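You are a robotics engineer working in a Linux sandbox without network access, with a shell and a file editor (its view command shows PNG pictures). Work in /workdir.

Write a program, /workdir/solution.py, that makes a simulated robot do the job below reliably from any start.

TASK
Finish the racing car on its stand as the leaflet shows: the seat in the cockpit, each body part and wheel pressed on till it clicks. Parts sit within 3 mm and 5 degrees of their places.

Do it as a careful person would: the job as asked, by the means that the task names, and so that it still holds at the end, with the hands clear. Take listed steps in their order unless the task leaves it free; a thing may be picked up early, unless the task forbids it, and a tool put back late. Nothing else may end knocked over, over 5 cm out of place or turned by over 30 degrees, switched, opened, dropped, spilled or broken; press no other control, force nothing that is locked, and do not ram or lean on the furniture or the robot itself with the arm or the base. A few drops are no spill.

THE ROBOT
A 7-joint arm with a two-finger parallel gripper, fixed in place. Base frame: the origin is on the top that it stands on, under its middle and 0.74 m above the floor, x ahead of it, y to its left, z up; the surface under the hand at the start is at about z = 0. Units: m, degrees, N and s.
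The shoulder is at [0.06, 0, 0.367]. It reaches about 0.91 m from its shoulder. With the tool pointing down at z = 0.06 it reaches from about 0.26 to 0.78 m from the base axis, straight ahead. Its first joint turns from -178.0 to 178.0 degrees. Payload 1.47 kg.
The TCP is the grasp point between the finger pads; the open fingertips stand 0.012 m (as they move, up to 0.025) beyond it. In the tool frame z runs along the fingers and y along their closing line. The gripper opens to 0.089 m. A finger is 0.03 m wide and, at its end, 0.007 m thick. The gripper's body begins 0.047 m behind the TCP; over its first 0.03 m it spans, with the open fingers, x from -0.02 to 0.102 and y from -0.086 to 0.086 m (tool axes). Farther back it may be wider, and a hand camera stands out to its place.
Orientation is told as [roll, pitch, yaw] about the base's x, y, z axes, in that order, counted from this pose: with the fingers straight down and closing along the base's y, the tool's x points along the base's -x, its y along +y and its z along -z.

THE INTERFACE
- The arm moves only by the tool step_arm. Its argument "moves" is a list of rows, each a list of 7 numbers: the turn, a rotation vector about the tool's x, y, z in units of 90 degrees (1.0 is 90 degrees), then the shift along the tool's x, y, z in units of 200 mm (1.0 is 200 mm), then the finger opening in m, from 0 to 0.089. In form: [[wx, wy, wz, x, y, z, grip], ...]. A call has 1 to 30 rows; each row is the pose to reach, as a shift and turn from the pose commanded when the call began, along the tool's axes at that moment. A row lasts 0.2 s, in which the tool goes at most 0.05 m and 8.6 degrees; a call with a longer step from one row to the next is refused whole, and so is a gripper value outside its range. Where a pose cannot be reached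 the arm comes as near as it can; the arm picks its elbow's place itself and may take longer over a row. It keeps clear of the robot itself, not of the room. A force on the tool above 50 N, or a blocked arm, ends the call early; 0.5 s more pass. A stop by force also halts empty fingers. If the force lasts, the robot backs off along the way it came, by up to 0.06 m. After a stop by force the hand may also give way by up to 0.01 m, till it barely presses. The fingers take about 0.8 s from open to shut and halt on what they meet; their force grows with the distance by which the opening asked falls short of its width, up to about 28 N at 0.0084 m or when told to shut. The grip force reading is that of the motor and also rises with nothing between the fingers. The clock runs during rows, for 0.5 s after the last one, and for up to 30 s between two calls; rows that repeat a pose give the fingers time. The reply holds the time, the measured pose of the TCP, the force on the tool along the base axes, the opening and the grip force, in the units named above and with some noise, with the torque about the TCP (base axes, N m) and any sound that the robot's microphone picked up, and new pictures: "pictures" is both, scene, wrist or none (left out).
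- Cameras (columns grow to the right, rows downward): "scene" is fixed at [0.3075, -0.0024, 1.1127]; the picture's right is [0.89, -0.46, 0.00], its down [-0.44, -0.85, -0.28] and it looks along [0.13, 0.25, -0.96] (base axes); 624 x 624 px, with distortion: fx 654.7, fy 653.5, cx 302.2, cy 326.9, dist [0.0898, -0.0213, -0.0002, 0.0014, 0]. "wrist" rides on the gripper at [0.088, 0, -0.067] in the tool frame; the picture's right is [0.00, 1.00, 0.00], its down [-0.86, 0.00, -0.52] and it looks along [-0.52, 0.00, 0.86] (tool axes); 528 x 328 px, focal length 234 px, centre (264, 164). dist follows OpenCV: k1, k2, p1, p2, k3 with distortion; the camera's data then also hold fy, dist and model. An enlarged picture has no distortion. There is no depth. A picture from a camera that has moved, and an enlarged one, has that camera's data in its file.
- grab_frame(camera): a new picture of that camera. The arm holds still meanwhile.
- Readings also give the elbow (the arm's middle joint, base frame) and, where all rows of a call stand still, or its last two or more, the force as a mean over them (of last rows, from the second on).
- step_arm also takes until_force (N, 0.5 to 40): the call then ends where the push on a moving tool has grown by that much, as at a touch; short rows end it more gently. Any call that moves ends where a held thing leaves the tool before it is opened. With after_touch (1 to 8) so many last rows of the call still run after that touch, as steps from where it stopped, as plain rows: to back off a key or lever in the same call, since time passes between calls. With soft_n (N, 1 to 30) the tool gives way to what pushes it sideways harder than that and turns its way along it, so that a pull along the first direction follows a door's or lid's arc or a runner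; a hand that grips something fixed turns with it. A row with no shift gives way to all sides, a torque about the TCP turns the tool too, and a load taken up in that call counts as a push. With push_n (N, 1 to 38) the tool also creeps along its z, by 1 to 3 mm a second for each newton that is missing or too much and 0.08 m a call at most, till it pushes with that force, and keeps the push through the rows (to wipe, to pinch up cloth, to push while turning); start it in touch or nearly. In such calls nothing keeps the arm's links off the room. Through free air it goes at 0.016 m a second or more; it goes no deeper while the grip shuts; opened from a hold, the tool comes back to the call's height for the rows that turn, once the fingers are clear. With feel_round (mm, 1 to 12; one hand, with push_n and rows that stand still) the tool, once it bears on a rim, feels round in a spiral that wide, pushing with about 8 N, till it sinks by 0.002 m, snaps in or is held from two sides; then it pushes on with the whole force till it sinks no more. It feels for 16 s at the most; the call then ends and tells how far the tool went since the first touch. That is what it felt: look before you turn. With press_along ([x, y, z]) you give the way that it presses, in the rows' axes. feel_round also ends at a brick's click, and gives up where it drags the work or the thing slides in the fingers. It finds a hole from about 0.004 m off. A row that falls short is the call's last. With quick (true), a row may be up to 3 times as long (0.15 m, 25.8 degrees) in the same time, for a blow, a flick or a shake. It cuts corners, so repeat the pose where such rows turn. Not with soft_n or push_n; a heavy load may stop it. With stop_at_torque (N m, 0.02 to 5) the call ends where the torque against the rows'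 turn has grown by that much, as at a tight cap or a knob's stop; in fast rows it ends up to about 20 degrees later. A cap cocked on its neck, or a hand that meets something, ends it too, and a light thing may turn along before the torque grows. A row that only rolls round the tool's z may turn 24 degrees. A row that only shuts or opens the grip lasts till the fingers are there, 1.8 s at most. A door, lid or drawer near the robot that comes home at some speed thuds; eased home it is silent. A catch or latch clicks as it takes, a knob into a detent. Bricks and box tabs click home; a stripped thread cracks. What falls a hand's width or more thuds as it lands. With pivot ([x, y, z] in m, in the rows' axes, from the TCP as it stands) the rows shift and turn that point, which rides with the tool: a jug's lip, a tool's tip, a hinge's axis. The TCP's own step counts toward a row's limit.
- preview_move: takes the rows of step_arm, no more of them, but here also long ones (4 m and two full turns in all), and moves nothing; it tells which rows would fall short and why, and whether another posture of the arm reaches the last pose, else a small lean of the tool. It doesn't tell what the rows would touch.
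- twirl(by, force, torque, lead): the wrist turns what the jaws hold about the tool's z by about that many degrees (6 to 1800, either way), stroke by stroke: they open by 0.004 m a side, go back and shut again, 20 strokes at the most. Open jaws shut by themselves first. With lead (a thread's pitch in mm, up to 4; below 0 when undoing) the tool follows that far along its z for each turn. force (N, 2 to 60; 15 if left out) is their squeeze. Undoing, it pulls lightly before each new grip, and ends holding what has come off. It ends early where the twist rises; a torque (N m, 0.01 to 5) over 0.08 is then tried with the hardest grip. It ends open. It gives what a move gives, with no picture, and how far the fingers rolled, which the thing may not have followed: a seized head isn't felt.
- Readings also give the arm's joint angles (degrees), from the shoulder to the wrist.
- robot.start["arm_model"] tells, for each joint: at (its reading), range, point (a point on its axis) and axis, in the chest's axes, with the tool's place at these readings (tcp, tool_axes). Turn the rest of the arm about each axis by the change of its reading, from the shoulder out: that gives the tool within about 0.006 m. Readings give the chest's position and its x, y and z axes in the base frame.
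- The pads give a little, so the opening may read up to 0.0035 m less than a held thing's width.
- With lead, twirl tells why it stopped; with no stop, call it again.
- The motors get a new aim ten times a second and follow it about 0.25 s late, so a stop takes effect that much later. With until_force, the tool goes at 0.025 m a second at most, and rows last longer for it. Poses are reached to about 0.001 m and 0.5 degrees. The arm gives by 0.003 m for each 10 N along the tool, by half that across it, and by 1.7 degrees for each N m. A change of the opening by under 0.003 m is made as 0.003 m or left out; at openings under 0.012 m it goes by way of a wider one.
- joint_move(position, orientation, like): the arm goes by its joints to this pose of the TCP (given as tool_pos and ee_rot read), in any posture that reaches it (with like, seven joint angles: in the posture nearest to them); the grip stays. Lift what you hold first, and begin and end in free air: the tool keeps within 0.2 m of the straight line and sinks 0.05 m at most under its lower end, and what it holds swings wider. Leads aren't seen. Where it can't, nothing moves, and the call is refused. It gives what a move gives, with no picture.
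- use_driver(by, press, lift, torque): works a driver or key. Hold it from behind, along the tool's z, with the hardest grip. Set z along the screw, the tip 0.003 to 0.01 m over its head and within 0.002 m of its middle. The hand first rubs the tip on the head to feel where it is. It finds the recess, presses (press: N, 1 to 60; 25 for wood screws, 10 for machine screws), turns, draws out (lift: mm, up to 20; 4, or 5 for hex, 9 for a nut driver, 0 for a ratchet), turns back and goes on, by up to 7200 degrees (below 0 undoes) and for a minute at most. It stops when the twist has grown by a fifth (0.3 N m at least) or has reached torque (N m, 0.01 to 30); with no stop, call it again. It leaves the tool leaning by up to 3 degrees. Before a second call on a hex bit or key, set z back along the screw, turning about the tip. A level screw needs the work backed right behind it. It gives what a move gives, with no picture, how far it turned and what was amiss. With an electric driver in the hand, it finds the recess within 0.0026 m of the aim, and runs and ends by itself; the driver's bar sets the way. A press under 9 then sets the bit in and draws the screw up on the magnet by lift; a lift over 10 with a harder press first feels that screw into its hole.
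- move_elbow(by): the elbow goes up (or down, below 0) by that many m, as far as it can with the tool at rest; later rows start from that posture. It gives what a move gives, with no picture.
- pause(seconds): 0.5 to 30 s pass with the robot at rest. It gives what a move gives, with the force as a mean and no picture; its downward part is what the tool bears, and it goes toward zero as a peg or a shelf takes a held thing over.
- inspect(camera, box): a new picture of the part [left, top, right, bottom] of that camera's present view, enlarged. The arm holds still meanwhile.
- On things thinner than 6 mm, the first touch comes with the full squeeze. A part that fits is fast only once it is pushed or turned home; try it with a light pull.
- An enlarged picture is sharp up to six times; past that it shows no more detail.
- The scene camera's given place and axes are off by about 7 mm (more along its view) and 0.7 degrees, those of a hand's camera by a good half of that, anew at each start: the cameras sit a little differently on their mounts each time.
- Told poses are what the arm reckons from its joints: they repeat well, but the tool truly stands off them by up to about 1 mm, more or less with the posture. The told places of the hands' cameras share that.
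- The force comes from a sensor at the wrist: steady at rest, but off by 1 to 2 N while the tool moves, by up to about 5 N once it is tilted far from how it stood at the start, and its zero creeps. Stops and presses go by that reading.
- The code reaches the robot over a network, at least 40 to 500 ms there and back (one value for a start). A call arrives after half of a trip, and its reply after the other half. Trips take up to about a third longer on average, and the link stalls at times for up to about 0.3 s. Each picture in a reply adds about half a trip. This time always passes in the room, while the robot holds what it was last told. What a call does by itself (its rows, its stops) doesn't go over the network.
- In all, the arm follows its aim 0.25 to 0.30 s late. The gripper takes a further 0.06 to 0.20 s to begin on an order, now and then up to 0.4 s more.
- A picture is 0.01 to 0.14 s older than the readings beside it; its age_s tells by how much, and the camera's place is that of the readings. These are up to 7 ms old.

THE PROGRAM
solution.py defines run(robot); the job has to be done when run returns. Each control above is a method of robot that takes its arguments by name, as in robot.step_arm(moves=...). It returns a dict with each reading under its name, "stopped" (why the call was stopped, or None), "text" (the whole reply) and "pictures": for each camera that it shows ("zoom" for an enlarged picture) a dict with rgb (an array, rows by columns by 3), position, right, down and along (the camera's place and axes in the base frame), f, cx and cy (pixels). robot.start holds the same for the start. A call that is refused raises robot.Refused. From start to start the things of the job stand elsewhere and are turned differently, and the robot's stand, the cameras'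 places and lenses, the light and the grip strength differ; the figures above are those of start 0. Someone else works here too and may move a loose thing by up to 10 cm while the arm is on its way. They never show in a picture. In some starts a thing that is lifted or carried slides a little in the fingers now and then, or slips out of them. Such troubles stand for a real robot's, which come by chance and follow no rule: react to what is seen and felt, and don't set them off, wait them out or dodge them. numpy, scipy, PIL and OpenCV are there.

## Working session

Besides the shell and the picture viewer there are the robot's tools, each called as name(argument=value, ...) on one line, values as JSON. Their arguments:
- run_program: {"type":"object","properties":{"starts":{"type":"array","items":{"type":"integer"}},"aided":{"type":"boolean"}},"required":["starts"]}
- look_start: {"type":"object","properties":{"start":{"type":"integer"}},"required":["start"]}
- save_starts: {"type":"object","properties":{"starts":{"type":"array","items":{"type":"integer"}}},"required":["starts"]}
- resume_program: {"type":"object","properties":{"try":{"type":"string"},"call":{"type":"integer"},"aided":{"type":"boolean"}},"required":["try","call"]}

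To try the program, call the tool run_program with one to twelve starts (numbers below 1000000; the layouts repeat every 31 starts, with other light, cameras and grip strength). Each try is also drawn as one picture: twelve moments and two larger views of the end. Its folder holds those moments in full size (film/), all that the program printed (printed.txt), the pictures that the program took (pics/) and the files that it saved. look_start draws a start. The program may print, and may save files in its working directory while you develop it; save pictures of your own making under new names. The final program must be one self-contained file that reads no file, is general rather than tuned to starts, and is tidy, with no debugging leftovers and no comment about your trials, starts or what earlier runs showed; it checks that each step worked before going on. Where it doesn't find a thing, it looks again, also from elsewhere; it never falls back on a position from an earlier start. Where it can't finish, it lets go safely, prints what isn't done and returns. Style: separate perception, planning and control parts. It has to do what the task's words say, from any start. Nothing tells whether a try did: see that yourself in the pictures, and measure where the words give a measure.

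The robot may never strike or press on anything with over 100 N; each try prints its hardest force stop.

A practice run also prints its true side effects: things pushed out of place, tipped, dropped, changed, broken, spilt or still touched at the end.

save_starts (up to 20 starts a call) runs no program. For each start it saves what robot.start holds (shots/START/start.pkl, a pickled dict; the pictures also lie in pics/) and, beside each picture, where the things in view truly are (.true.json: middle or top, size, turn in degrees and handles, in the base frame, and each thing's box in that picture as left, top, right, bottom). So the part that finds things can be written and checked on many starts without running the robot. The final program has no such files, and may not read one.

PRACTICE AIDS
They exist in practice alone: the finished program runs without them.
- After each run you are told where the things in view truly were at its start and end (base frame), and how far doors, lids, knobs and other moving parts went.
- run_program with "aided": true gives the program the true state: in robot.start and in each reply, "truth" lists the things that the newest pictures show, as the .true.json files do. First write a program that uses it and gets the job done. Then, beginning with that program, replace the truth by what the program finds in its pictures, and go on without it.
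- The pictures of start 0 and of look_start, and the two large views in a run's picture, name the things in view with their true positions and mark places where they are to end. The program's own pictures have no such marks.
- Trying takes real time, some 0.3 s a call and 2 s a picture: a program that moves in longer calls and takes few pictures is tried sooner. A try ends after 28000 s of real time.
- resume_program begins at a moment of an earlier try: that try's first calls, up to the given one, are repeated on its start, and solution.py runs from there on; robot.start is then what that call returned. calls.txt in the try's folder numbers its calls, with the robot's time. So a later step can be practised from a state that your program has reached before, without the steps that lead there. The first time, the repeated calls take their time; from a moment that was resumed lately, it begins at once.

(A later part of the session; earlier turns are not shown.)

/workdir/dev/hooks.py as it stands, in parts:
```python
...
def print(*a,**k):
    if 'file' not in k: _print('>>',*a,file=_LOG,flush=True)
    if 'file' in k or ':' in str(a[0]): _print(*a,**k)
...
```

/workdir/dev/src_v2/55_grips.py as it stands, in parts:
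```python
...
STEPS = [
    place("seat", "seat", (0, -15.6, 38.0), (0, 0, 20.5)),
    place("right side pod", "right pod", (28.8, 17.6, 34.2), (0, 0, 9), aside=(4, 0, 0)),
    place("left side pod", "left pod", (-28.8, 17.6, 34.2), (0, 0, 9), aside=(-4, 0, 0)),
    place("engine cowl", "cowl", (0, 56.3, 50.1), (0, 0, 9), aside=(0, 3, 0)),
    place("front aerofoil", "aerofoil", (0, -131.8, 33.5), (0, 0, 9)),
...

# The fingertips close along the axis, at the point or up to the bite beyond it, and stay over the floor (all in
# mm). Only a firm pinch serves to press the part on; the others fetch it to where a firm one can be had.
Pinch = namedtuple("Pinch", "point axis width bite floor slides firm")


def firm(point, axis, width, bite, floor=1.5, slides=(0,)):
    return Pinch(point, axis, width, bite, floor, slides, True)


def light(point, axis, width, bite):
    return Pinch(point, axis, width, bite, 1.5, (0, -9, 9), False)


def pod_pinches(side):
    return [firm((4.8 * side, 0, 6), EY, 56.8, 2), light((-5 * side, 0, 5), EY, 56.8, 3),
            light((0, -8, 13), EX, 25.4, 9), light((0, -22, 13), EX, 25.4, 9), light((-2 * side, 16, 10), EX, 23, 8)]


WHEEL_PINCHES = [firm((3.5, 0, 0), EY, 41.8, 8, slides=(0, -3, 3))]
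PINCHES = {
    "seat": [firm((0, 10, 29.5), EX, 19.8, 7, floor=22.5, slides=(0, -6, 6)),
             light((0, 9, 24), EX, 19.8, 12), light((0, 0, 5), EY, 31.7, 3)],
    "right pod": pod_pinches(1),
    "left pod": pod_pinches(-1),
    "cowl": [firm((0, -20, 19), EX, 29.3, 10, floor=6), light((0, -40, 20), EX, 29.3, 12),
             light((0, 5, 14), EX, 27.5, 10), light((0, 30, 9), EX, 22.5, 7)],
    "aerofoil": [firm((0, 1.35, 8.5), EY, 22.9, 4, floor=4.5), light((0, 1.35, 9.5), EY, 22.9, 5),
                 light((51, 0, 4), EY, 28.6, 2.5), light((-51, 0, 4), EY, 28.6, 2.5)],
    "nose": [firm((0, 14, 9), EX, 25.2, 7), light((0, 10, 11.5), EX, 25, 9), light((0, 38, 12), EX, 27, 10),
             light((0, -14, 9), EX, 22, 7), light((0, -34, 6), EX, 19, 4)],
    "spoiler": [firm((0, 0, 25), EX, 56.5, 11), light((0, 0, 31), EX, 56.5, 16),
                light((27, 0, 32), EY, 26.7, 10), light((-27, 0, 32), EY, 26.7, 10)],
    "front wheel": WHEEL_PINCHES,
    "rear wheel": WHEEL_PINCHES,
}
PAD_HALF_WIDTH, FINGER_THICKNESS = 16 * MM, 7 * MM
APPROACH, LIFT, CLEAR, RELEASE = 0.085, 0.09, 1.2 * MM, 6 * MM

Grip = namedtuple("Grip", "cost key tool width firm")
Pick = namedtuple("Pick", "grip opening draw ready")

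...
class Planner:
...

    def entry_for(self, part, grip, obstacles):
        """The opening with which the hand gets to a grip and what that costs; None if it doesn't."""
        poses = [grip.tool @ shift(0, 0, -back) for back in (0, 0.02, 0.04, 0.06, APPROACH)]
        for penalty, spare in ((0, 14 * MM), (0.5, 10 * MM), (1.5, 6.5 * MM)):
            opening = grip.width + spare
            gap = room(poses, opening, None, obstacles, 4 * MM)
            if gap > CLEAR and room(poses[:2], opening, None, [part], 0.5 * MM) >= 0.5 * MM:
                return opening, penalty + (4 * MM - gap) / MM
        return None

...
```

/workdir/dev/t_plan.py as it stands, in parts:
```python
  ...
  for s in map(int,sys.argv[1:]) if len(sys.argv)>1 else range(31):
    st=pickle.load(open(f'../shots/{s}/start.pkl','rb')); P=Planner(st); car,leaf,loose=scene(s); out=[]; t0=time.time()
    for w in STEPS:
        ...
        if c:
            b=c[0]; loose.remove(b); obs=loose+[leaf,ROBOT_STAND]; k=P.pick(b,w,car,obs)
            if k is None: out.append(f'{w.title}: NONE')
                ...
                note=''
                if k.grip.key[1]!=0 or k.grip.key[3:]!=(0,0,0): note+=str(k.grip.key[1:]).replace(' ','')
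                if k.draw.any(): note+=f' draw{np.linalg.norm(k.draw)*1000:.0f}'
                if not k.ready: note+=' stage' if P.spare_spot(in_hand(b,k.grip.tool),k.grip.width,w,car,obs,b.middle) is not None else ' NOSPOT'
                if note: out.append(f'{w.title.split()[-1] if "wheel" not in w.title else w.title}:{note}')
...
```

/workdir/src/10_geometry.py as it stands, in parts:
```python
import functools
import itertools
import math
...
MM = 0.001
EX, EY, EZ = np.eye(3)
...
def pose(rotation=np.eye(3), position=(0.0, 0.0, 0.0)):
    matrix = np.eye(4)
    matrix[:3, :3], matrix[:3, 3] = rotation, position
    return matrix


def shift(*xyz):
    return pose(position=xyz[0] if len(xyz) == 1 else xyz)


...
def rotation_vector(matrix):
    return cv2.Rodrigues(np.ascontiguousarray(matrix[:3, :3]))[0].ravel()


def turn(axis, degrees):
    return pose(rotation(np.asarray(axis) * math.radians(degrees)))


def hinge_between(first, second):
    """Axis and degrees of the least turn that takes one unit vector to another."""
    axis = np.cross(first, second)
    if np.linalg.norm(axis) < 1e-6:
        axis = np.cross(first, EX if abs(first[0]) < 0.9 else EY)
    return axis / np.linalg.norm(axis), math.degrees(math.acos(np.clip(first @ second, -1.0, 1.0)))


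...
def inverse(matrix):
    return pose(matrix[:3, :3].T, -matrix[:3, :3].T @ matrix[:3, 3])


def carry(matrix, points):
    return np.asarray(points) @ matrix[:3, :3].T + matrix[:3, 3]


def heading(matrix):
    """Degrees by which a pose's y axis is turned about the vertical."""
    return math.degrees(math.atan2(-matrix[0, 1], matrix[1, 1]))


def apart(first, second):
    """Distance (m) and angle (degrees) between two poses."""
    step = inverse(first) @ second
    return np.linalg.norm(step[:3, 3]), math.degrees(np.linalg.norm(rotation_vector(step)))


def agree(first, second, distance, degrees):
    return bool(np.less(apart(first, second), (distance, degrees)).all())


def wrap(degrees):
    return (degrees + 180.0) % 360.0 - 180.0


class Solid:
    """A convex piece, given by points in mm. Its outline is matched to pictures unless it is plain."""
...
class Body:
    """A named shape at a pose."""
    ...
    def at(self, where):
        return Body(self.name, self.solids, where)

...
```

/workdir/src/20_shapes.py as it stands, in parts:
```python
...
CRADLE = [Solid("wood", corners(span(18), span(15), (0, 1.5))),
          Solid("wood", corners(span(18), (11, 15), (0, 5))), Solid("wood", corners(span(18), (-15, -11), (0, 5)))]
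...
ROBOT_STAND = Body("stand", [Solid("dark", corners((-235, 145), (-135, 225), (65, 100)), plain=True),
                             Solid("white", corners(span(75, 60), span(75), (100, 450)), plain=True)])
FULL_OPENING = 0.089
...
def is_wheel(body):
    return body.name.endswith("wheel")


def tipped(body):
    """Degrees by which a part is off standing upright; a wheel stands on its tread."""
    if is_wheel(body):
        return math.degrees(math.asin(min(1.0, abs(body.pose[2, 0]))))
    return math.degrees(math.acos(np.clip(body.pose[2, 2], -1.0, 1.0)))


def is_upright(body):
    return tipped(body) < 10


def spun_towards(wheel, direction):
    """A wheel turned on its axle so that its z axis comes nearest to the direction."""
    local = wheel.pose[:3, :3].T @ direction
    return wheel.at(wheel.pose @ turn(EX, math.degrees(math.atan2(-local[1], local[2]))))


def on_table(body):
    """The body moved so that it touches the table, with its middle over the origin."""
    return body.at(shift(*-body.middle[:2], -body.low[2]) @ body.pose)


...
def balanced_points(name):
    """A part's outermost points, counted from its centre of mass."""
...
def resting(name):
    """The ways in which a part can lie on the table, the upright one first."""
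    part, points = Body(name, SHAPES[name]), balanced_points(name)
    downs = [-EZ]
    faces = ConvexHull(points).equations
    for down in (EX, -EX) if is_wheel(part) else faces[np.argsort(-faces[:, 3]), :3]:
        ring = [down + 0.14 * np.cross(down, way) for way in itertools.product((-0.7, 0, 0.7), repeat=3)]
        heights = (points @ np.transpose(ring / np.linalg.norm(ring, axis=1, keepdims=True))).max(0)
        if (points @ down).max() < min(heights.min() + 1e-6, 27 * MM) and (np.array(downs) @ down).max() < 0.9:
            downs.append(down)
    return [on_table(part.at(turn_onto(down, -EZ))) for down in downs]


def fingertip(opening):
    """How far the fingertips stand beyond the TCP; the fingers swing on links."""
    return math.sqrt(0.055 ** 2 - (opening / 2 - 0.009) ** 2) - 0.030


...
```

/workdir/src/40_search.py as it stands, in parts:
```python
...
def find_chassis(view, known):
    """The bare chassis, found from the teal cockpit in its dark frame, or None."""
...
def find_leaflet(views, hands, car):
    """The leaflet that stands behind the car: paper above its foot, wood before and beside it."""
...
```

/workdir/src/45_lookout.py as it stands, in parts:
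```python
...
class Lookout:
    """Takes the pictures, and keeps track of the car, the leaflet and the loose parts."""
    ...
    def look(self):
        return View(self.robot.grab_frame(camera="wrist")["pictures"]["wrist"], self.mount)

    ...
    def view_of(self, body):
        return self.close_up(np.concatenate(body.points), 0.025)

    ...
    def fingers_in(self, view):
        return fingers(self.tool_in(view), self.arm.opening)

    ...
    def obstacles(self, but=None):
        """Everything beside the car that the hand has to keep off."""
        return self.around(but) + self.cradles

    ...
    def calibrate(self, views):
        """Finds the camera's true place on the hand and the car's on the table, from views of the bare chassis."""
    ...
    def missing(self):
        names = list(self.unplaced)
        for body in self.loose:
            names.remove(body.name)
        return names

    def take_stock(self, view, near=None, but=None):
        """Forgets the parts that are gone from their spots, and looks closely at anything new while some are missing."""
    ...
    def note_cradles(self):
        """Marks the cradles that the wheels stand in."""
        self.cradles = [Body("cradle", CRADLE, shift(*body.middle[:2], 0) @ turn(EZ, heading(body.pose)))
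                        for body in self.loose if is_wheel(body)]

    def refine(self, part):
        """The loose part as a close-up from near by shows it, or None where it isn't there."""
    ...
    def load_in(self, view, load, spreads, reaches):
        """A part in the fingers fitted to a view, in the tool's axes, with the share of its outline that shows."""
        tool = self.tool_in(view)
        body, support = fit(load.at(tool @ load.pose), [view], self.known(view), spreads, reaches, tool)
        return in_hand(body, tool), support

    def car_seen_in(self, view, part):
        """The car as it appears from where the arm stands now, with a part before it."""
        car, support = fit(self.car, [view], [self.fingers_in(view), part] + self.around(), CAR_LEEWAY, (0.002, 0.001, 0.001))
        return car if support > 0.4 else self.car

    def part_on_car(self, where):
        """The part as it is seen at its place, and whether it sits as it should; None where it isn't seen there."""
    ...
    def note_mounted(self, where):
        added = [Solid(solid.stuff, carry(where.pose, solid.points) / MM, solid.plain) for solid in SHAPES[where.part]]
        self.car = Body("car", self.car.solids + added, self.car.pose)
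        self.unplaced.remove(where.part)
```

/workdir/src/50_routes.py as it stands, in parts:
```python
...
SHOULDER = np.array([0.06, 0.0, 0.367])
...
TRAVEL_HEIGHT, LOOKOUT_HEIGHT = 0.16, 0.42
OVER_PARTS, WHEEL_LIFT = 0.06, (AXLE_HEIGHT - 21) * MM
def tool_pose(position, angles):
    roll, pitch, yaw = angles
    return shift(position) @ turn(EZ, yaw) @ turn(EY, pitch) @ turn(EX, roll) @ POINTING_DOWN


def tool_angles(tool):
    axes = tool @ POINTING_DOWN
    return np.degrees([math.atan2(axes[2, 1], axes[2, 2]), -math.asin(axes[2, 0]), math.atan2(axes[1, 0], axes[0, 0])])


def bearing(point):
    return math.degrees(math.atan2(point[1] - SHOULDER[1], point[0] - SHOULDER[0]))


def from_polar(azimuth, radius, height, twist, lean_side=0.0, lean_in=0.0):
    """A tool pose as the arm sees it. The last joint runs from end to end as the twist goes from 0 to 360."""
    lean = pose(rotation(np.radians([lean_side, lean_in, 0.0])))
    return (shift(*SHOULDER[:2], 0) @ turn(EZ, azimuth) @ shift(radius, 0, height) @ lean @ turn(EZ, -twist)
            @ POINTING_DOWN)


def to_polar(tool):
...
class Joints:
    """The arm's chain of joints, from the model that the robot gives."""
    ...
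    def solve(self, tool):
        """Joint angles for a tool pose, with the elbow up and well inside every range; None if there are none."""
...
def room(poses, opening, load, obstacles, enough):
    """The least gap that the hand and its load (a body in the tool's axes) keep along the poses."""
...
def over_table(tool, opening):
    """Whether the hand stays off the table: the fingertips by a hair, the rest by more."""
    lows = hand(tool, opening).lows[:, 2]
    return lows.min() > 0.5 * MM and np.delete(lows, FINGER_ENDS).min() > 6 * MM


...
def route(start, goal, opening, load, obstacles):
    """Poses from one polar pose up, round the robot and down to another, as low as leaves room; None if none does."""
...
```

```bash
cd /workdir && sed -i 's/1e-6, 27 \* MM/1e-6, 30 * MM/' src/20_shapes.py && python3 - <<'E'
s=open('src/55_grips.py').read()
head=s[:s.index('# The fingertips close')]
head=head.replace('(0, 56.3, 50.1)','(0, 56.8, 50.1)')
body='''# The fingertips close along the axis, at the point or up to the bite beyond it, and stay over the floor (all in
# mm). Only a firm pinch serves to press the part on; the others fetch it to where a firm one can be had.
Pinch = namedtuple("Pinch", "point axis width bite floor slides firm")


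def firm(point, axis, width, bite, floor=1.5, slides=(0,)):
    return Pinch(point, axis, width, bite, floor, slides, True)


def light(point, axis, width, bite):
    return Pinch(point, axis, width, bite, 1.5, (0, -9, 9), False)


def pod_pinches(side):
    return [firm((4.8 * side, 0, 6), EY, 56.8, 2), light((-5 * side, 0, 6), EY, 56.8, 4),
            light((0, -8, 13), EX, 25.4, 9), light((0, -22, 13), EX, 25.4, 9), light((-2 * side, 16, 10), EX, 23, 8)]


WHEEL_PINCHES = [firm((3.5, 0, 0), turn(EX, spin)[:3, 1], 41.8, 8, slides=(0, -3, 3, -9, 9)) for spin in range(0, 180, 30)]
PINCHES = {
    "seat": [firm((0, 10, 29.5), EX, 19.8, 7, floor=22.5, slides=(0, -6, 6)),
             light((0, 9, 24), EX, 19.8, 12), light((0, 5, 10), EX, 19.8, 7), light((0, 0, 5), EY, 31.7, 6)],
    "right pod": pod_pinches(1),
    "left pod": pod_pinches(-1),
    "cowl": [firm((0, -20, 19), EX, 29.3, 10, floor=6), light((0, -40, 20), EX, 29.3, 12),
             light((0, 5, 14), EX, 27.5, 10), light((0, 30, 9), EX, 22.5, 7),
             light((9, -36, 17.6), EZ, 35.2, 4), light((-9, -36, 17.6), EZ, 35.2, 4)],
    "aerofoil": [firm((0, 1.35, 8.5), EY, 22.9, 4, floor=4.5), light((0, 1.35, 9.5), EY, 22.9, 5),
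                 light((51, 0, 5), EY, 28.6, 3.5), light((-51, 0, 5), EY, 28.6, 3.5), light((0, -5, 6.5), EZ, 13, 3)],
    "nose": [firm((0, 14, 9), EX, 25.2, 7), light((0, 10, 11.5), EX, 25, 9), light((0, 38, 10), EX, 27, 8),
             light((0, -14, 9), EX, 22, 7), light((0, -34, 6), EX, 19, 4),
             light((8, 28, 8.8), EZ, 17.7, 4), light((-8, 28, 8.8), EZ, 17.7, 4)],
    "spoiler": [firm((0, 0, 25), EX, 56.5, 11), light((0, 0, 31), EX, 56.5, 16), light((0, 0, 18), EX, 56.5, 10),
                light((27, 0, 30), EY, 26.7, 10), light((-27, 0, 30), EY, 26.7, 10)],
    "front wheel": WHEEL_PINCHES,
    "rear wheel": WHEEL_PINCHES,
}
TILTS, LEANS = (0, -12, 12, -24, 24, -36, 36, -48, 48), (0, -9, 9, -18, 18)
PAD_HALF_WIDTH, FINGER_THICKNESS = 16 * MM, 7 * MM
APPROACH, LIFT, CLEAR, RELEASE = 0.085, 0.09, 1.2 * MM, 6 * MM
DETOUR = 12.0

Grip = namedtuple("Grip", "cost key tool width firm")
Pick = namedtuple("Pick", "grip opening draw")
# How a held part is put down: the tool's pose, how the part then lies, and by how many degrees it has to fall for that.
Stance = namedtuple("Stance", "cost tool rest fall")


def inward_at(where, car):
    return car[:3, :3] @ -where.entry / np.linalg.norm(where.entry)


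def grips_on(part):
    """Ways to close the fingers on a part as it lies, the best first."""
    grips, wheel, upright = [], is_wheel(part), is_upright(part)
    for number, pinch in enumerate(PINCHES[part.name]):
        point, axis = carry(part.pose, np.array(pinch.point) * MM), part.pose[:3, :3] @ pinch.axis
        if abs(axis[2]) > 0.4 or (pinch.floor > 2 and not upright):
            continue
        width = pinch.width * MM
        for side, tilt, lean in itertools.product((1, -1), TILTS, LEANS):
            across = np.cross(EZ, side * axis) / np.linalg.norm(axis[:2])
            frame = pose(np.column_stack([across, side * axis, np.cross(across, side * axis)]), point)
            frame = frame @ turn(EX, lean) @ turn(EY, tilt)
            droop = PAD_HALF_WIDTH * abs(frame[2, 0]) + (width / 2 + 4 * MM + FINGER_THICKNESS) * abs(frame[2, 1])
            for slide in pinch.slides:
                height = frame[2, 3] + slide * MM * frame[2, 0] - droop - pinch.floor * MM
                bite = min(pinch.bite * MM, height / -frame[2, 2])
                if bite >= 0:
                    cost = ((not pinch.firm) + 0.6 * (tilt / 12) ** 2 + (0.3 if wheel and upright else 2) * (lean / 9) ** 2
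                            + 0.1 * abs(slide) + 2 * (1 - bite / (pinch.bite * MM)))
                    grips.append(Grip(cost, (part.name, *part.middle.round(2), number, side, tilt, lean, slide),
                                      frame @ shift(slide * MM, 0, bite - fingertip(width)), width,
                                      pinch.firm and (wheel or upright and lean == 0)))
    return sorted(grips, key=lambda grip: grip.cost)


def in_hand(part, tool):
    """The part as a body in the tool's axes."""
    load = part.at(inverse(tool) @ part.pose)
    return spun_towards(load, -EZ) if is_wheel(part) else load


def stances(load, width):
    """Ways to put a held part down, the best first: flat on one of its sides, or on an edge from which it falls there."""
    found, falls = [], np.arange(0, 90, 4)
    points = balanced_points(load.name) @ load.pose[:3, :3].T
    for rest in resting(load.name):
        down = load.pose[:3, :3] @ -rest.pose[2, :3]
        hinge, lean = hinge_between(down, EZ)
        heights = (points @ np.transpose([turn(hinge, fall)[:3, :3] @ down for fall in falls])).max(0)
        brink = np.argmax(np.r_[np.diff(heights), 0] <= 0)
        for fall in falls[:max(1, brink - 1)]:
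            part = on_table(load.at(rest.pose @ inverse(load.pose) @ turn(hinge, -fall) @ load.pose))
            tool = part.pose @ inverse(load.pose)
            if lean - fall < 76 and over_table(tool, width + RELEASE):
                found.append(Stance(tipped(rest) / 6 + 0.6 * (fall / 12) ** 2 + 0.2 * ((lean - fall) / 12) ** 2, tool, rest, fall))
                break
    return sorted(found, key=lambda stance: stance.cost)


class Planner:
    """Chooses grips and spots that the arm reaches and where nothing is in the way."""

    def __init__(self, start):
        self.joints = Joints(start)
        self.failed = set()

    def strain(self, *tools):
        """A cost for tool poses that are awkward for the arm; infinite for those out of its reach."""
        cost = 0.0
        for tool in tools:
            angles = self.joints.solve(tool)
            if angles is None:
                return math.inf
            cost = max(cost, (abs(angles[6]) - 125) / 20, (45 - angles[3]) / 10, (abs(angles[4]) - 40) / 20)
        return cost

    def mounting_cost(self, load, width, where, car, obstacles):
        """What it costs to bring a part, held so, to its place and to let go there; infinite if that can't be done."""
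        home = car.pose @ where.pose @ inverse(load.pose)
        if home[2, 2] > -0.6 or not over_table(home, width + RELEASE):
            return math.inf
        hover = shift(car.pose[:3, :3] @ where.hover) @ home
        poses = [home, hover] + [shift(0, 0, rise) @ tool for tool in (home, hover) for rise in (0.02, 0.05)]
        gap = room(poses, width + RELEASE, None, [car] + obstacles, 3 * MM)
        return self.strain(home, shift(0, 0, LIFT) @ hover) + (3 * MM - gap) / MM if gap > 0.5 * MM else math.inf

    def onward_cost(self, part, grip, where, car, obstacles):
        """What it costs to go on from a grip: to the car, or else by way of the table, and more upright than before."""
        load = in_hand(part, grip.tool)
        cost = self.mounting_cost(load, grip.width, where, car, obstacles) if grip.firm else math.inf
        if cost < DETOUR:
            return cost
        if is_upright(part):
            return DETOUR
        return DETOUR + min([stance.cost for stance in stances(load, grip.width) if tipped(stance.rest) < tipped(part) - 30],
                            default=math.inf)

    def way_out(self, part, grip, obstacles):
        """The level shift after which the gripped part can go straight up; None if there is none."""
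        column = Body(part.name, [Solid(solid.stuff, np.r_[points, points + LIFT * EZ] / MM)
                                  for solid, points in zip(part.solids, part.points)])
        wanted = min(CLEAR, part.gap(obstacles, 2 * CLEAR) - 0.3 * MM)
        load, ways = part.at(inverse(grip.tool) @ part.pose), [turn(EZ, angle)[:3, 0] for angle in range(0, 360, 20)]

        def goes_up(draw, spare):
            rises = [shift(draw + rise * EZ) @ grip.tool for rise in (0.015, 0.03, 0.05, 0.07, LIFT)]
            return (column.at(shift(draw)).gap(obstacles, spare) >= spare
                    and room(rises, grip.width, None, obstacles, CLEAR) >= CLEAR and self.strain(rises[0]) < math.inf)

        if goes_up(np.zeros(3), wanted):
            return np.zeros(3)
        for length in np.arange(0.005, 0.1, 0.005):
            ways = [way for way in ways if room([shift(way * length + 2 * MM * EZ) @ grip.tool], grip.width, load,
                                                obstacles, wanted) >= wanted]
            for way in ways:
                if goes_up(way * length, 4 * MM):
                    return way * length + 2 * MM * EZ
        return None

    def entry_for(self, part, grip, obstacles):
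        """The opening with which the hand gets to a grip and what that costs; None if it doesn't."""
        poses = [grip.tool @ shift(0, 0, -back) for back in (0, 0.02, 0.04, 0.06, APPROACH)]
        for penalty, spare in ((0, 14 * MM), (0.5, 10 * MM), (1.5, 6.5 * MM)):
            opening = grip.width + spare
            gap = room(poses, opening, None, obstacles, 4 * MM)
            if gap > CLEAR and over_table(grip.tool, opening) and room(poses[:2], opening, None, [part], 0.5 * MM) >= 0.5 * MM:
                return opening, penalty + (4 * MM - gap) / MM
        return None

    def pick(self, part, where, car, obstacles, present=None, direct=False):
        """The best way to take a part for its place, or None. A grip near the present tool pose is preferred."""
        best, best_cost = None, math.inf
        for grip in grips_on(part):
            cost = grip.cost + (present is not None and apart(present, grip.tool)[1] > 10)
            if cost + (0 if grip.firm else DETOUR) >= best_cost or grip.key in self.failed or (direct and not grip.firm):
                continue
            entry = self.entry_for(part, grip, [car] + obstacles)
            if entry is None:
                continue
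            cost += entry[1] + self.strain(grip.tool, grip.tool @ shift(0, 0, -APPROACH))
            onward = self.onward_cost(part, grip, where, car, obstacles) if cost < best_cost else math.inf
            if cost + onward < best_cost and not (direct and onward >= DETOUR):
                draw = self.way_out(part, grip, [car] + obstacles)
                if draw is not None:
                    best, best_cost = Pick(grip, entry[0], draw), cost + onward
        return best

    def spare_spot(self, load, width, where, car, obstacles, near):
        """A stance for a held part on free table before the car, from which it can be taken on; None if there is none."""
        spots = [carry(car.pose, [x, y, 0]) * [1, 1, 0] for x in np.arange(-0.24, 0.25, 0.03) for y in np.arange(-0.24, 0.01, 0.03)]
        spots.sort(key=lambda spot: math.dist(spot, near) + 2 * abs(math.dist(spot[:2], SHOULDER[:2]) - 0.45))
        things = [car] + obstacles
        for stance, (spare, ease) in itertools.product(stances(load, width), ((0.04, 1), (0.015, 3))):
            spare += 0.04 * (stance.fall > 10)
            for spot, angle in itertools.product(spots, (0, 180, 90, -90, 45, -45, 135, -135)):
                there = shift(spot) @ turn(EZ, heading(car.pose @ where.pose) + angle)
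                tool, rest = there @ stance.tool, stance.rest.at(there @ stance.rest.pose)
                poses = [tool, tool @ shift(0, 0, -0.05)]
                if (rest.gap(things, spare) >= spare and room(poses, width + RELEASE, None, things, 0.01) >= 0.01
                        and self.strain(*poses) < ease and self.pick(rest, where, car, obstacles, direct=is_upright(rest))):
                    return stance._replace(tool=tool, rest=rest)
        return None
'''
open('src/55_grips.py','w').write(head+body)
E
cat > src/60_arm.py <<'E'


# ======================================================================
# Control: the arm
# ======================================================================

class Trouble(Exception):
    """A move or a check that did not come out as planned."""


class Arm:
    """Moves the tool through poses in the base frame, and keeps track of the pose last commanded."""

    def __init__(self, robot):
        self.robot = robot
        self.grip, self.clicks = FULL_OPENING, 0
        self.read(robot.start)

    def read(self, reply, aim=None):
        self.tool = tool_pose(reply["tool_pos"], reply["ee_rot"])
        self.joints = np.array(reply["joint angles"], float)
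        self.opening = reply["gripper_width"]
        self.stopped = bool(reply["stopped"]) or "out of reach" in reply["text"]
        self.dropped = "left the tool" in (reply["stopped"] or "")
        self.clicks += any(line.startswith("heard") and ("snap" in line or "click" in line)
                           for line in reply["text"].splitlines())
        self.aim = self.tool if aim is None or self.stopped else aim

    def polar(self):
        """The present polar pose, its twist counted as the last joint stands."""
        spot = to_polar(self.aim)
        joint = self.joints[6] + 180
        spot[3] = joint + wrap(spot[3] - joint)
        return spot

    def rows(self, poses):
        rows, last = [], np.zeros(3)
        for goal in poses:
            step = inverse(self.aim) @ goal
            vector = rotation_vector(step)
            if vector @ last < -1:
                vector *= 1 - 2 * math.pi / np.linalg.norm(vector)
            rows.append([*(vector / (math.pi / 2)).tolist(), *(step[:3, 3] / 0.2).tolist(), float(self.grip)])
            last = vector
        return rows

    def step(self, poses, **options):
        try:
            self.read(self.robot.step_arm(moves=self.rows(poses), **options), poses[-1])
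        except self.robot.Refused as refusal:
            raise Trouble(f"a move was refused ({refusal})") from None
        if self.dropped and not self.grip:
            raise Trouble("it slipped out of the fingers")

    def settle(self):
        """Gives the arm time to catch up, then counts on from where it stands if it still is off its aim."""
        if not agree(self.aim, self.tool, 1.5 * MM, 1.0):
            self.step([self.aim] * 2)
        if not agree(self.aim, self.tool, 1.5 * MM, 1.0):
            self.aim = self.tool

    def follow(self, poses, **options):
        """Runs through the poses; tells whether it came to their end."""
        for first in range(0, len(poses), 24):
            self.step(poses[first:first + 24], **options)
            if self.stopped:
                return False
        self.settle()
        return not poses or agree(poses[-1], self.tool, 4 * MM, 2.5)

    def go(self, goal, speed=0.1, **options):
        return self.follow(line(self.aim, goal, 0.2 * speed), **options)

    def go_by(self, offset, speed=0.1, **options):
        return self.go(shift(offset) @ self.aim, speed, **options)

    def push(self, direction, force):
        """Creeps along a direction till the tool meets that force and lets up; tells whether it met it."""
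        self.step([shift(direction * k * MM) @ self.aim for k in range(1, 31)], until_force=force)
        return self.stopped

    def feel(self, direction, width):
        """Feels round in a spiral so many mm wide while pushing lightly, till what is held sinks in."""
        self.step([self.aim] * 30, push_n=9.0, feel_round=width, press_along=(self.aim[:3, :3].T @ direction).tolist())
        self.aim = self.tool

    def set_grip(self, opening):
        self.grip = min(opening, FULL_OPENING)
        self.step([self.aim] * 2)

    def swing(self, goal, angles):
        """Goes to a pose by the joints, into the posture nearest to the angles; tells whether it could."""
        try:
            self.read(self.robot.joint_move(position=goal[:3, 3].tolist(), orientation=tool_angles(goal).tolist(),
                                            like=angles.tolist()), goal)
        except self.robot.Refused:
            return False
        self.settle()
        return not self.stopped

    def can_follow(self, poses):
        some = poses[::-1][::math.ceil(len(poses) / 30)][::-1]
        try:
            return "fall short" not in self.robot.preview_move(moves=self.rows(some))["text"]
        except self.robot.Refused:
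            return False
E
cat > src/70_job.py <<'E'


# ======================================================================
# Control: the job
# ======================================================================

ATTEMPTS = 10
LIGHT_TOUCH, TOUCH, PRESS_FORCES = 3.5, 6.0, (26.0, 32.0, 38.0)
JUST_GRIPPED = (2 * MM, 1.5 * MM, 0.15 * MM, 0.004, 0.003, 0.04)
SLID = (3 * MM, 0.3 * MM, 3 * MM, 0.01, 0.1, 0.01)
ASKEW = (4 * MM, 2 * MM, 4 * MM, 0.1, 0.15, 0.1)
# The part in the tool's axes, its width between the fingers, and how often it may still be tried on with this grip.
Held = namedtuple("Held", "load width tries")


class Builder:
    def __init__(self, robot):
        self.arm = Arm(robot)
        self.eyes = Lookout(robot, self.arm)
        self.planner = Planner(robot.start)
        self.held = self.last_spot = None

    # ---- getting about

    def travel(self, goal):
        """Takes the hand over everything to a pose in free air."""
        arm, eyes = self.arm, self.eyes
        things = eyes.obstacles() + ([eyes.car] if eyes.car else [])
        poses = route(arm.polar(), to_polar(goal), arm.opening, self.held and self.held.load, things)
        if poses is None or self.planner.joints.solve(goal) is None:
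            raise Trouble("there is no way there")
        if poses and not arm.can_follow(poses):
            self.straighten_elbow()
            if not arm.can_follow(poses):
                raise Trouble("the arm can't go that way")
        if not arm.follow(poses):
            raise Trouble("the arm was stopped on its way")
        self.straighten_elbow()

    def straighten_elbow(self):
        """Undoes the sideways drift of the elbow, where the hand has room for that."""
        arm = self.arm
        angles = self.planner.joints.solve(arm.aim)
        if angles is not None and np.abs(angles - arm.joints).max() > (20 if self.held is None else 35):
            arm.swing(arm.aim, angles)

    def lookout_pose(self, azimuth):
        return from_polar(np.clip(azimuth, -150, 150), 0.44, LOOKOUT_HEIGHT, 180, 0, -27)

    def looking_at(self, point, distance, twist):
        """An upright tool pose from which the camera has the point in the upper middle of its picture."""
        tool = pose(from_polar(bearing(point), 0, 0, twist)[:3, :3])
        return shift(point - carry(tool @ self.eyes.camera, [0, -0.1 * distance, distance])) @ tool

    # ---- getting to know the bench

    def find_car(self):
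        eyes, ahead = self.eyes, bearing(self.arm.tool[:3, 3])
        eyes.car = find_chassis(eyes.first, [eyes.fingers_in(eyes.first), ROBOT_STAND])
        if eyes.car:
            ahead = bearing(eyes.car.middle)
        first = self.lookout_pose(ahead)
        self.arm.swing(first, self.planner.joints.solve(first))
        for offset in (0, 35, -35, -70, 70, 105, -105):
            self.travel(self.lookout_pose(ahead + offset))
            view = eyes.look()
            eyes.car = find_chassis(view, [eyes.fingers_in(view), ROBOT_STAND])
            if eyes.car:
                return
        raise Trouble("the chassis is nowhere to be seen")

    def get_bearings(self):
        """Finds the car and the leaflet, and calibrates the camera on the chassis."""
        self.find_car()
        eyes, views = self.eyes, []
        for offset in (0, 25, -25, 45):
            self.travel(self.lookout_pose(bearing(eyes.car.middle) + offset))
            views.append(eyes.look())
            if offset == 0:
                whole = eyes.view_of(eyes.car)
            eyes.leaflet = find_leaflet(views, [eyes.fingers_in(view) for view in views], eyes.car)
            if eyes.leaflet and offset:
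                break
        if eyes.leaflet is None:
            raise Trouble("the leaflet is nowhere to be seen")
        close, middle = [whole], carry(eyes.car.pose, [0, -0.02, 0.04])
        for twist in (100, 260, 140, 220):
            self.travel(self.looking_at(middle, 0.25, twist))
            close.append(eyes.look())
            if len(close) > 2 and eyes.calibrate(close):
                break
        else:
            raise Trouble("the chassis doesn't show clearly enough")
        for view in views:
            view.camera = view.told @ eyes.mount
        eyes.leaflet = find_leaflet(views, [eyes.fingers_in(view) for view in views], eyes.car) or eyes.leaflet

    def search(self):
        """Looks over the table, from one spot after another, till no part is missing."""
        eyes, near = self.eyes, self.last_spot
        tools = [self.lookout_pose(bearing(eyes.car.middle) + offset) for offset in (0, 35, -35, 65, -65)]
        points = [carry(eyes.car.pose, [across, along, 0]) for across in (0, -0.25, 0.25) for along in (-0.15, 0.02)]
        if near is not None:
            tools.insert(0, self.lookout_pose(bearing(near)))
            points.insert(0, near * [1, 1, 0])
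        for point, twist in itertools.product(points, (110, 250)):
            spot = to_polar(self.looking_at(point, 0.42, twist))
            tools.append(from_polar(spot[0], np.clip(spot[1], 0.3, 0.6), *spot[2:]))
        self.arm.set_grip(FULL_OPENING)
        for tool in tools:
            if not eyes.missing():
                return
            with contextlib.suppress(Trouble):
                self.travel(tool)
                eyes.take_stock(eyes.look(), near)
        eyes.may_be_tipped.update(eyes.missing())

    # ---- taking a part

    def part_for(self, where):
        """The loose part for a place; of two wheels, the one on that side of the car."""
        parts = [body for body in self.eyes.loose if body.name == where.part]
        outward = (self.eyes.car.pose @ where.pose)[:3, 0]
        return max(parts, key=lambda body: body.middle @ outward, default=None)

    def plan_pick(self, part, where, present=None):
        pick = self.planner.pick(part, where, self.eyes.car, self.eyes.obstacles(but=part), present)
        if pick is None:
            raise Trouble("no grip is to be had")
        return pick

    def approach(self, part, where):
        """Brings the open hand over a part and looks again, till a grip is planned from right above it."""
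        arm, eyes = self.arm, self.eyes
        pick = self.plan_pick(part, where)
        for _ in range(5):
            try:
                arm.set_grip(max(pick.opening, 0.07))
                self.travel(pick.grip.tool @ shift(0, 0, -APPROACH))
            except Trouble:
                self.planner.failed.add(pick.grip.key)
                raise
            self.last_spot = part.middle
            part = eyes.refine(part)
            eyes.take_stock(eyes.look(), self.last_spot, but=part)
            part = part or self.part_for(where)
            if part is None:
                raise Trouble("it has been moved")
            pick = self.plan_pick(part, where, pick.grip.tool)
            if agree(arm.aim, pick.grip.tool @ shift(0, 0, -APPROACH), 0.015, 15):
                if arm.can_follow(line(arm.aim, pick.grip.tool)):
                    return part, pick
                self.planner.failed.add(pick.grip.key)
                pick = self.plan_pick(part, where)
        raise Trouble("there is no good approach")

    def close_on(self, part, pick):
        """Goes down round a part, shuts the fingers and looks how it sits in them."""
        arm, eyes, grip = self.arm, self.eyes, pick.grip
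        above = grip.tool @ shift(0, 0, -APPROACH)
        arm.grip = pick.opening
        arm.follow(line(arm.aim, above) + [above] * 2 + line(above, grip.tool @ shift(0, 0, -0.04), 0.02))
        seen = eyes.refine(part)
        if seen is None or not agree(seen.pose, part.pose, 2.5 * MM, 5):
            arm.go(above)
            raise Trouble("it has been moved")
        if arm.go(grip.tool, 0.025, until_force=TOUCH):
            arm.set_grip(0.0)
            if -4.5 * MM < arm.opening - grip.width < 3 * MM:
                eyes.loose.remove(seen)
                load, view = in_hand(seen, arm.tool), eyes.view_of(seen)
                for spreads, reach in ((JUST_GRIPPED, 3 * MM), (ASKEW, 6 * MM)):
                    fitted, support = eyes.load_in(view, load, spreads, (reach, reach / 2, 0.0015, 0.001))
                    if support > 0.5:
                        self.held = Held(fitted, grip.width, 2 * grip.firm)
                        return
                eyes.loose.append(seen)
        self.planner.failed.add(grip.key)
        eyes.may_be_tipped.add(part.name)
        arm.set_grip(max(pick.opening, arm.opening + RELEASE))
        arm.go(above)
        raise Trouble("the fingers missed it")

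    def take(self, where):
        """Picks up the part for a place and lifts it clear."""
        arm, eyes = self.arm, self.eyes
        if where.part in eyes.missing():
            self.search()
        if self.part_for(where) is None:
            raise Trouble("it is nowhere to be seen")
        part, pick = self.approach(self.part_for(where), where)
        self.close_on(part, pick)
        if pick.draw.any():
            arm.go_by(pick.draw * EZ, 0.02)
            if not arm.go_by(pick.draw * [1, 1, 0], 0.025, until_force=TOUCH):
                self.back_out(part, pick)
        rise = self.planner.clear_rise(arm.aim, self.held.load, arm.opening, [eyes.car] + eyes.obstacles())
        if not arm.go_by(rise * EZ, 0.025, until_force=TOUCH):
            self.back_out(part, pick)

    def back_out(self, part, pick):
        """Returns a part that has caught on something to where it lay, for another grip."""
        arm, tool = self.arm, pick.grip.tool
        arm.go(shift(0, 0, tool[2, 3] + MM - arm.aim[2, 3]) @ arm.aim, 0.02, until_force=TOUCH)
        arm.go(tool, 0.02, until_force=TOUCH)
        self.let_go(-APPROACH * tool[:3, 2])
        self.planner.failed.add(pick.grip.key)
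        self.eyes.loose.append(part)
        raise Trouble("it doesn't come up freely")

    def check_load(self):
        """Looks whether the part still sits in the fingers as it did, and returns that view."""
        arm, eyes, load = self.arm, self.eyes, self.held.load
        view = eyes.view_of(load.at(arm.tool @ load.pose))
        seen, support = eyes.load_in(view, load, JUST_GRIPPED, (0.002, 0.001, 0.001))
        if support > 0.6 and agree(seen.pose, load.pose, 0.6 * MM, 1.0):
            return view
        seen, support = max((eyes.load_in(view, load, SLID, (reach, reach / 2, 0.003, 0.0015, 0.001, 0.001))
                             for reach in (0.006, 0.014)), key=lambda found: found[1])
        if support < 0.45:
            raise Trouble("it has shifted in the fingers")
        self.held = self.held._replace(load=seen)
        return view

    # ---- putting a part down

    def let_go(self, retreat):
        self.arm.set_grip(self.held.width + RELEASE)
        self.held, self.last_spot = None, self.arm.tool[:3, 3]
        self.arm.go_by(retreat, 0.05)

    def lower(self):
        """Lowers the held part till it touches, and leaves it there."""
        arm = self.arm
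        for _ in range(10):
            if arm.push(-EZ, LIGHT_TOUCH):
                break
        self.let_go(-0.05 * arm.aim[:3, 2])

    def set_down(self, where):
        """Puts the held part on the table, as nearly upright as the hand allows, where it can be gripped anew."""
        arm, eyes, (load, width, _) = self.arm, self.eyes, self.held
        stance = self.planner.spare_spot(load, width, where, eyes.car, eyes.obstacles(), arm.tool[:3, 3])
        if stance is None:
            raise Trouble("there is no room to put it down")
        self.travel(shift(0, 0, 0.015) @ stance.tool)
        self.lower()
        if stance.fall or not agree(arm.aim @ shift(0, 0, 0.05), stance.tool, 4 * MM, 5):
            eyes.may_be_tipped.add(load.name)
        else:
            eyes.loose.append(stance.rest)

    # ---- mounting a part

    def holding_at(self, where, car, offset):
        return car @ shift(offset) @ where.pose @ inverse(self.held.load.pose)

    def line_up(self, where):
        """Brings the held part before its place; returns the car's pose as seen from there."""
        arm, eyes = self.arm, self.eyes
        outward = -inward_at(where, eyes.car.pose)
        self.travel(shift(0.015 * outward) @ self.holding_at(where, eyes.car.pose, where.hover))
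        self.check_load()
        load, width, _ = self.held
        if self.planner.mounting_cost(load, width, where, eyes.car, eyes.obstacles()) >= DETOUR:
            raise Trouble("it has turned in the fingers")
        if not arm.go(self.holding_at(where, eyes.car.pose, where.hover), 0.025, until_force=TOUCH):
            arm.go_by(0.02 * outward)
            raise Trouble("something is in the way")
        view = self.check_load()
        return eyes.car_seen_in(view, load.at(arm.tool @ self.held.load.pose)).pose

    def slip_on(self, where, car):
        """Slides the held part into its place as far as a light push takes it, feeling for the way if need be."""
        arm, inward, clicks = self.arm, inward_at(where, car), self.arm.clicks
        entry, home = self.holding_at(where, car, where.entry), self.holding_at(where, car, np.zeros(3))
        before = shift(-4 * MM * inward) @ entry
        arm.follow(line(arm.aim, before, 2 * MM) + line(before, entry, 2 * MM))
        for width in (0, 2, 4):
            if width:
                arm.feel(inward, width)
            arm.push(inward, LIGHT_TOUCH if where.part == "seat" else TOUCH)
            if arm.clicks > clicks or (home - arm.tool)[:3, 3] @ inward < min(0.36 * np.linalg.norm(where.entry), 5 * MM):
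                return
        arm.go_by(-0.02 * inward, 0.02)
        raise Trouble("it doesn't go on")

    def press(self, inward, clicks):
        """Presses harder and harder till there have been more clicks than these; tells whether there have."""
        for force in PRESS_FORCES:
            if self.arm.clicks == clicks:
                self.arm.push(inward, force)
        return self.arm.clicks > clicks

    def press_bare(self, home, inward, clicks):
        """Presses with shut fingers on a part that is in its place but has not clicked; tells whether it does."""
        arm, before = self.arm, shift(-0.04 * inward) @ home
        arm.set_grip(0.0)
        arm.follow(line(arm.aim, shift(0, 0, 0.05) @ before) + line(shift(0, 0, 0.05) @ before, before, 0.01))
        arm.push(inward, TOUCH) or arm.push(inward, TOUCH)
        clicked = self.press(inward, clicks)
        arm.go_by(-0.015 * inward, 0.05)
        arm.go(shift(0, 0, 0.07) @ home)
        arm.set_grip(FULL_OPENING)
        return clicked

    def mount(self, where):
        """Puts the held part in its place, presses it on, lets go and looks whether it is there."""
        arm, eyes = self.arm, self.eyes
        self.held = self.held._replace(tries=self.held.tries - 1)
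        car, clicks = self.line_up(where), arm.clicks
        self.slip_on(where, car)
        inward, home = inward_at(where, car), self.holding_at(where, car, np.zeros(3))
        needs_click = where.part != "seat"
        clicked = needs_click and self.press(inward, clicks)
        self.let_go(0.07 * EZ)
        arm.set_grip(FULL_OPENING)
        body, in_place = eyes.part_on_car(where)
        if needs_click and not clicked and body is not None:
            clicked = self.press_bare(home, inward, clicks)
            body, in_place = eyes.part_on_car(where)
        if clicked or (in_place and not needs_click):
            eyes.note_mounted(where)
            return
        eyes.may_be_tipped.add(where.part)
        eyes.loose += [body] if body is not None else []
        raise Trouble("it isn't home")

    # ---- the whole job

    def note_if_dropped(self):
        """Tries the grip, and gives the held part up as fallen if the fingers find nothing."""
        arm = self.arm
        with contextlib.suppress(Trouble):
            arm.set_grip(0.0)
            arm.step([arm.aim] * 4)
        if arm.opening < 0.55 * self.held.width:
            self.eyes.may_be_tipped.add(self.held.load.name)
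            self.held, self.last_spot = None, arm.tool[:3, 3]

    def finish(self, where):
        """Does one step of the leaflet; tells whether it is done."""
        eyes = self.eyes
        for _ in range(ATTEMPTS):
            try:
                if self.held is None:
                    self.take(where)
                load, width, tries = self.held
                if tries > 0 and self.planner.mounting_cost(load, width, where, eyes.car, eyes.obstacles()) < DETOUR:
                    self.mount(where)
                    return True
                self.set_down(where)
            except Trouble as trouble:
                print(f"{where.title}: {trouble}")
                if self.held is not None:
                    self.note_if_dropped()
        return False

    def stand_clear(self, where):
        """Puts down what the hand still holds, and lifts the hand away from everything."""
        arm = self.arm
        for free_hand in (lambda: self.set_down(where), self.lower):
            if self.held is not None:
                with contextlib.suppress(Trouble):
                    free_hand()
        spot = arm.polar()
        with contextlib.suppress(Trouble):
            self.travel(from_polar(spot[0], np.clip(spot[1], 0.32, 0.42), max(spot[2], 0.28), np.clip(spot[3], 30, 330)))


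def run(robot):
    builder, to_do = Builder(robot), list(STEPS)
    try:
        builder.get_bearings()
        builder.search()
        builder.eyes.note_cradles()
        while to_do and builder.finish(to_do[0]):
            to_do.pop(0)
    except Trouble as trouble:
        print(f"Stopped: {trouble}")
    builder.stand_clear(to_do[0] if to_do else None)
    print("Not done: " + ", ".join(where.title for where in to_do) if to_do else "Done: the car is finished")
E
python3 - <<'E'
def edit(p,*pairs):
    s=open(p).read()
    for a,b in pairs:
        assert s.count(a)==1,(p,a,s.count(a))
        s=s.replace(a,b)
    open(p,'w').write(s)
edit('src/10_geometry.py',('import functools\n','import contextlib\nimport functools\n'))
edit('src/55_grips.py',('''    def entry_for(self''','''    def clear_rise(self, tool, load, opening, obstacles):
        """How far a gripped part has to go up till it and the hand have room to be carried off."""
        rises = np.arange(WHEEL_LIFT, LIFT, 0.01)
        return next((rise for rise in rises if room([shift(0, 0, rise) @ tool], opening, load, obstacles, 0.014) >= 0.014), LIFT)

    def entry_for(self'''))
edit('dev/t_plan.py',
("obs=loose+[leaf,ROBOT_STAND]","obs=loose+[leaf,ROBOT_STAND]+cradles"),
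("out=[]; t0","out=[]; cradles=[Body('cradle',CRADLE,shift(*b.middle[:2],0)@turn(EZ,heading(b.pose))) for b in loose if is_wheel(b)]; t0"),
("if k.grip.key[1]!=0 or k.grip.key[3:]!=(0,0,0): note+=str(k.grip.key[1:])","if k.grip.key[4]!=0 or k.grip.key[6:]!=(0,0,0): note+=str(k.grip.key[4:])"),
("if not k.ready:","if P.onward_cost(b,k.grip,w,car,obs)>=DETOUR:"),
("0.0234","0.0225"))
E
cd dev && (python3 t_plan.py $(seq 0 15) > /tmp/p1.txt 2>&1 & python3 t_plan.py $(seq 16 30) > /tmp/p2.txt 2>&1; wait; cat /tmp/p1.txt /tmp/p2.txt)
```

```text
0 cone:(0,-1,12,9,0) stage [1.3s]
1 spoiler:(0,-1,12,0,0) [0.7s]
2 pod:(4,1,0,9,0) draw20 stage; cowl:(0,1,-12,0,0) [1.2s]
3 aerofoil: draw5; cone:(0,1,12,0,0) [0.8s]
4 seat:(0,1,0,0,-6); pod: draw25; cowl:(0,-1,0,9,0) stage [1.1s]
5 aerofoil: draw20; spoiler:(0,1,12,0,0); left rear wheel:(0,1,0,-18,0) [0.8s]
6 seat:(0,1,0,-9,0) stage; cone:(0,1,-12,0,0); spoiler:(0,1,24,0,0) [1.2s]
7 spoiler:(0,1,12,0,0) [0.7s]
8 pod:(2,-1,0,0,0) stage; pod:(0,1,-12,0,0) [0.8s]
9 seat:(0,1,12,0,0); cowl: draw15; spoiler:(0,-1,-12,0,0) [0.8s]
10 pod:(3,-1,12,0,0) stage; pod:(2,1,-12,0,0) stage; spoiler:(0,-1,-12,0,0) [1.2s]
11 seat:(0,1,36,0,6); aerofoil:(0,1,-12,0,0) draw15; spoiler:(0,1,12,0,0) [1.7s]
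12 cowl:(2,1,0,0,0) draw5 stage; aerofoil: draw10; cone:(0,1,-12,0,0); spoiler:(0,1,12,0,0) [0.8s]
13 pod:(2,1,0,0,0) stage; aerofoil:(1,1,0,9,0) stage; nose cone: NONE; spoiler:(0,-1,-12,0,0) [1.8s]
14 pod:(2,-1,0,0,0) stage [0.7s]
15 seat:(0,1,0,0,-6); cowl:(1,-1,-12,9,0) stage; spoiler:(0,-1,-12,0,0) [1.0s]
16 left side pod: NONE; cone:(0,-1,-12,0,0); spoiler:(0,-1,-12,0,0) [1.2s]
17 pod:(0,1,-12,0,0); aerofoil:(1,1,0,0,9) draw10 stage; spoiler:(0,-1,-12,0,0) [0.9s]
18 pod:(4,1,0,0,0) stage; pod:(4,1,0,0,0) stage; spoiler:(0,1,12,0,0) [1.2s]
19 right side pod: NONE; aerofoil: draw15; cone:(0,-1,-24,0,0); spoiler:(0,1,12,0,0) [1.7s]
20 spoiler:(0,-1,24,0,0); right rear wheel:(0,-1,12,9,9) [1.5s]
21 pod:(0,-1,-12,0,0); pod:(3,-1,0,0,0) stage; cowl:(0,1,-12,0,0); spoiler:(0,1,12,0,0) [0.9s]
22 pod:(2,1,0,0,0) stage; cowl:(3,1,-12,0,0) draw5 stage [1.0s]
23 pod:(0,1,-12,0,0); left front wheel:(0,1,0,0,9); left rear wheel:(0,1,-12,0,-9) [1.5s]
24 pod:(0,1,-12,0,0); cowl:(0,1,-24,0,0) draw15; spoiler:(0,1,12,0,0) [0.8s]
25 spoiler:(0,1,12,0,0) [0.7s]
26 right rear wheel:(0,-1,0,9,-3) [0.9s]
27 seat:(0,1,0,0,6); pod:(2,-1,0,0,0) stage; spoiler:(0,-1,-12,0,0); left rear wheel:(0,1,0,-18,0) [0.8s]
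28 seat:(0,1,0,0,-6); pod:(0,1,-12,0,0) [0.8s]
29 seat:(0,1,0,0,-6); pod:(0,-1,-12,0,0) stage; cowl:(0,1,-12,0,0); aerofoil:(0,-1,12,0,0); cone:(3,-1,0,0,0) draw15 stage [1.2s]
30 cowl:(0,-1,-24,0,0); spoiler:(0,1,12,0,0) [0.8s]
```

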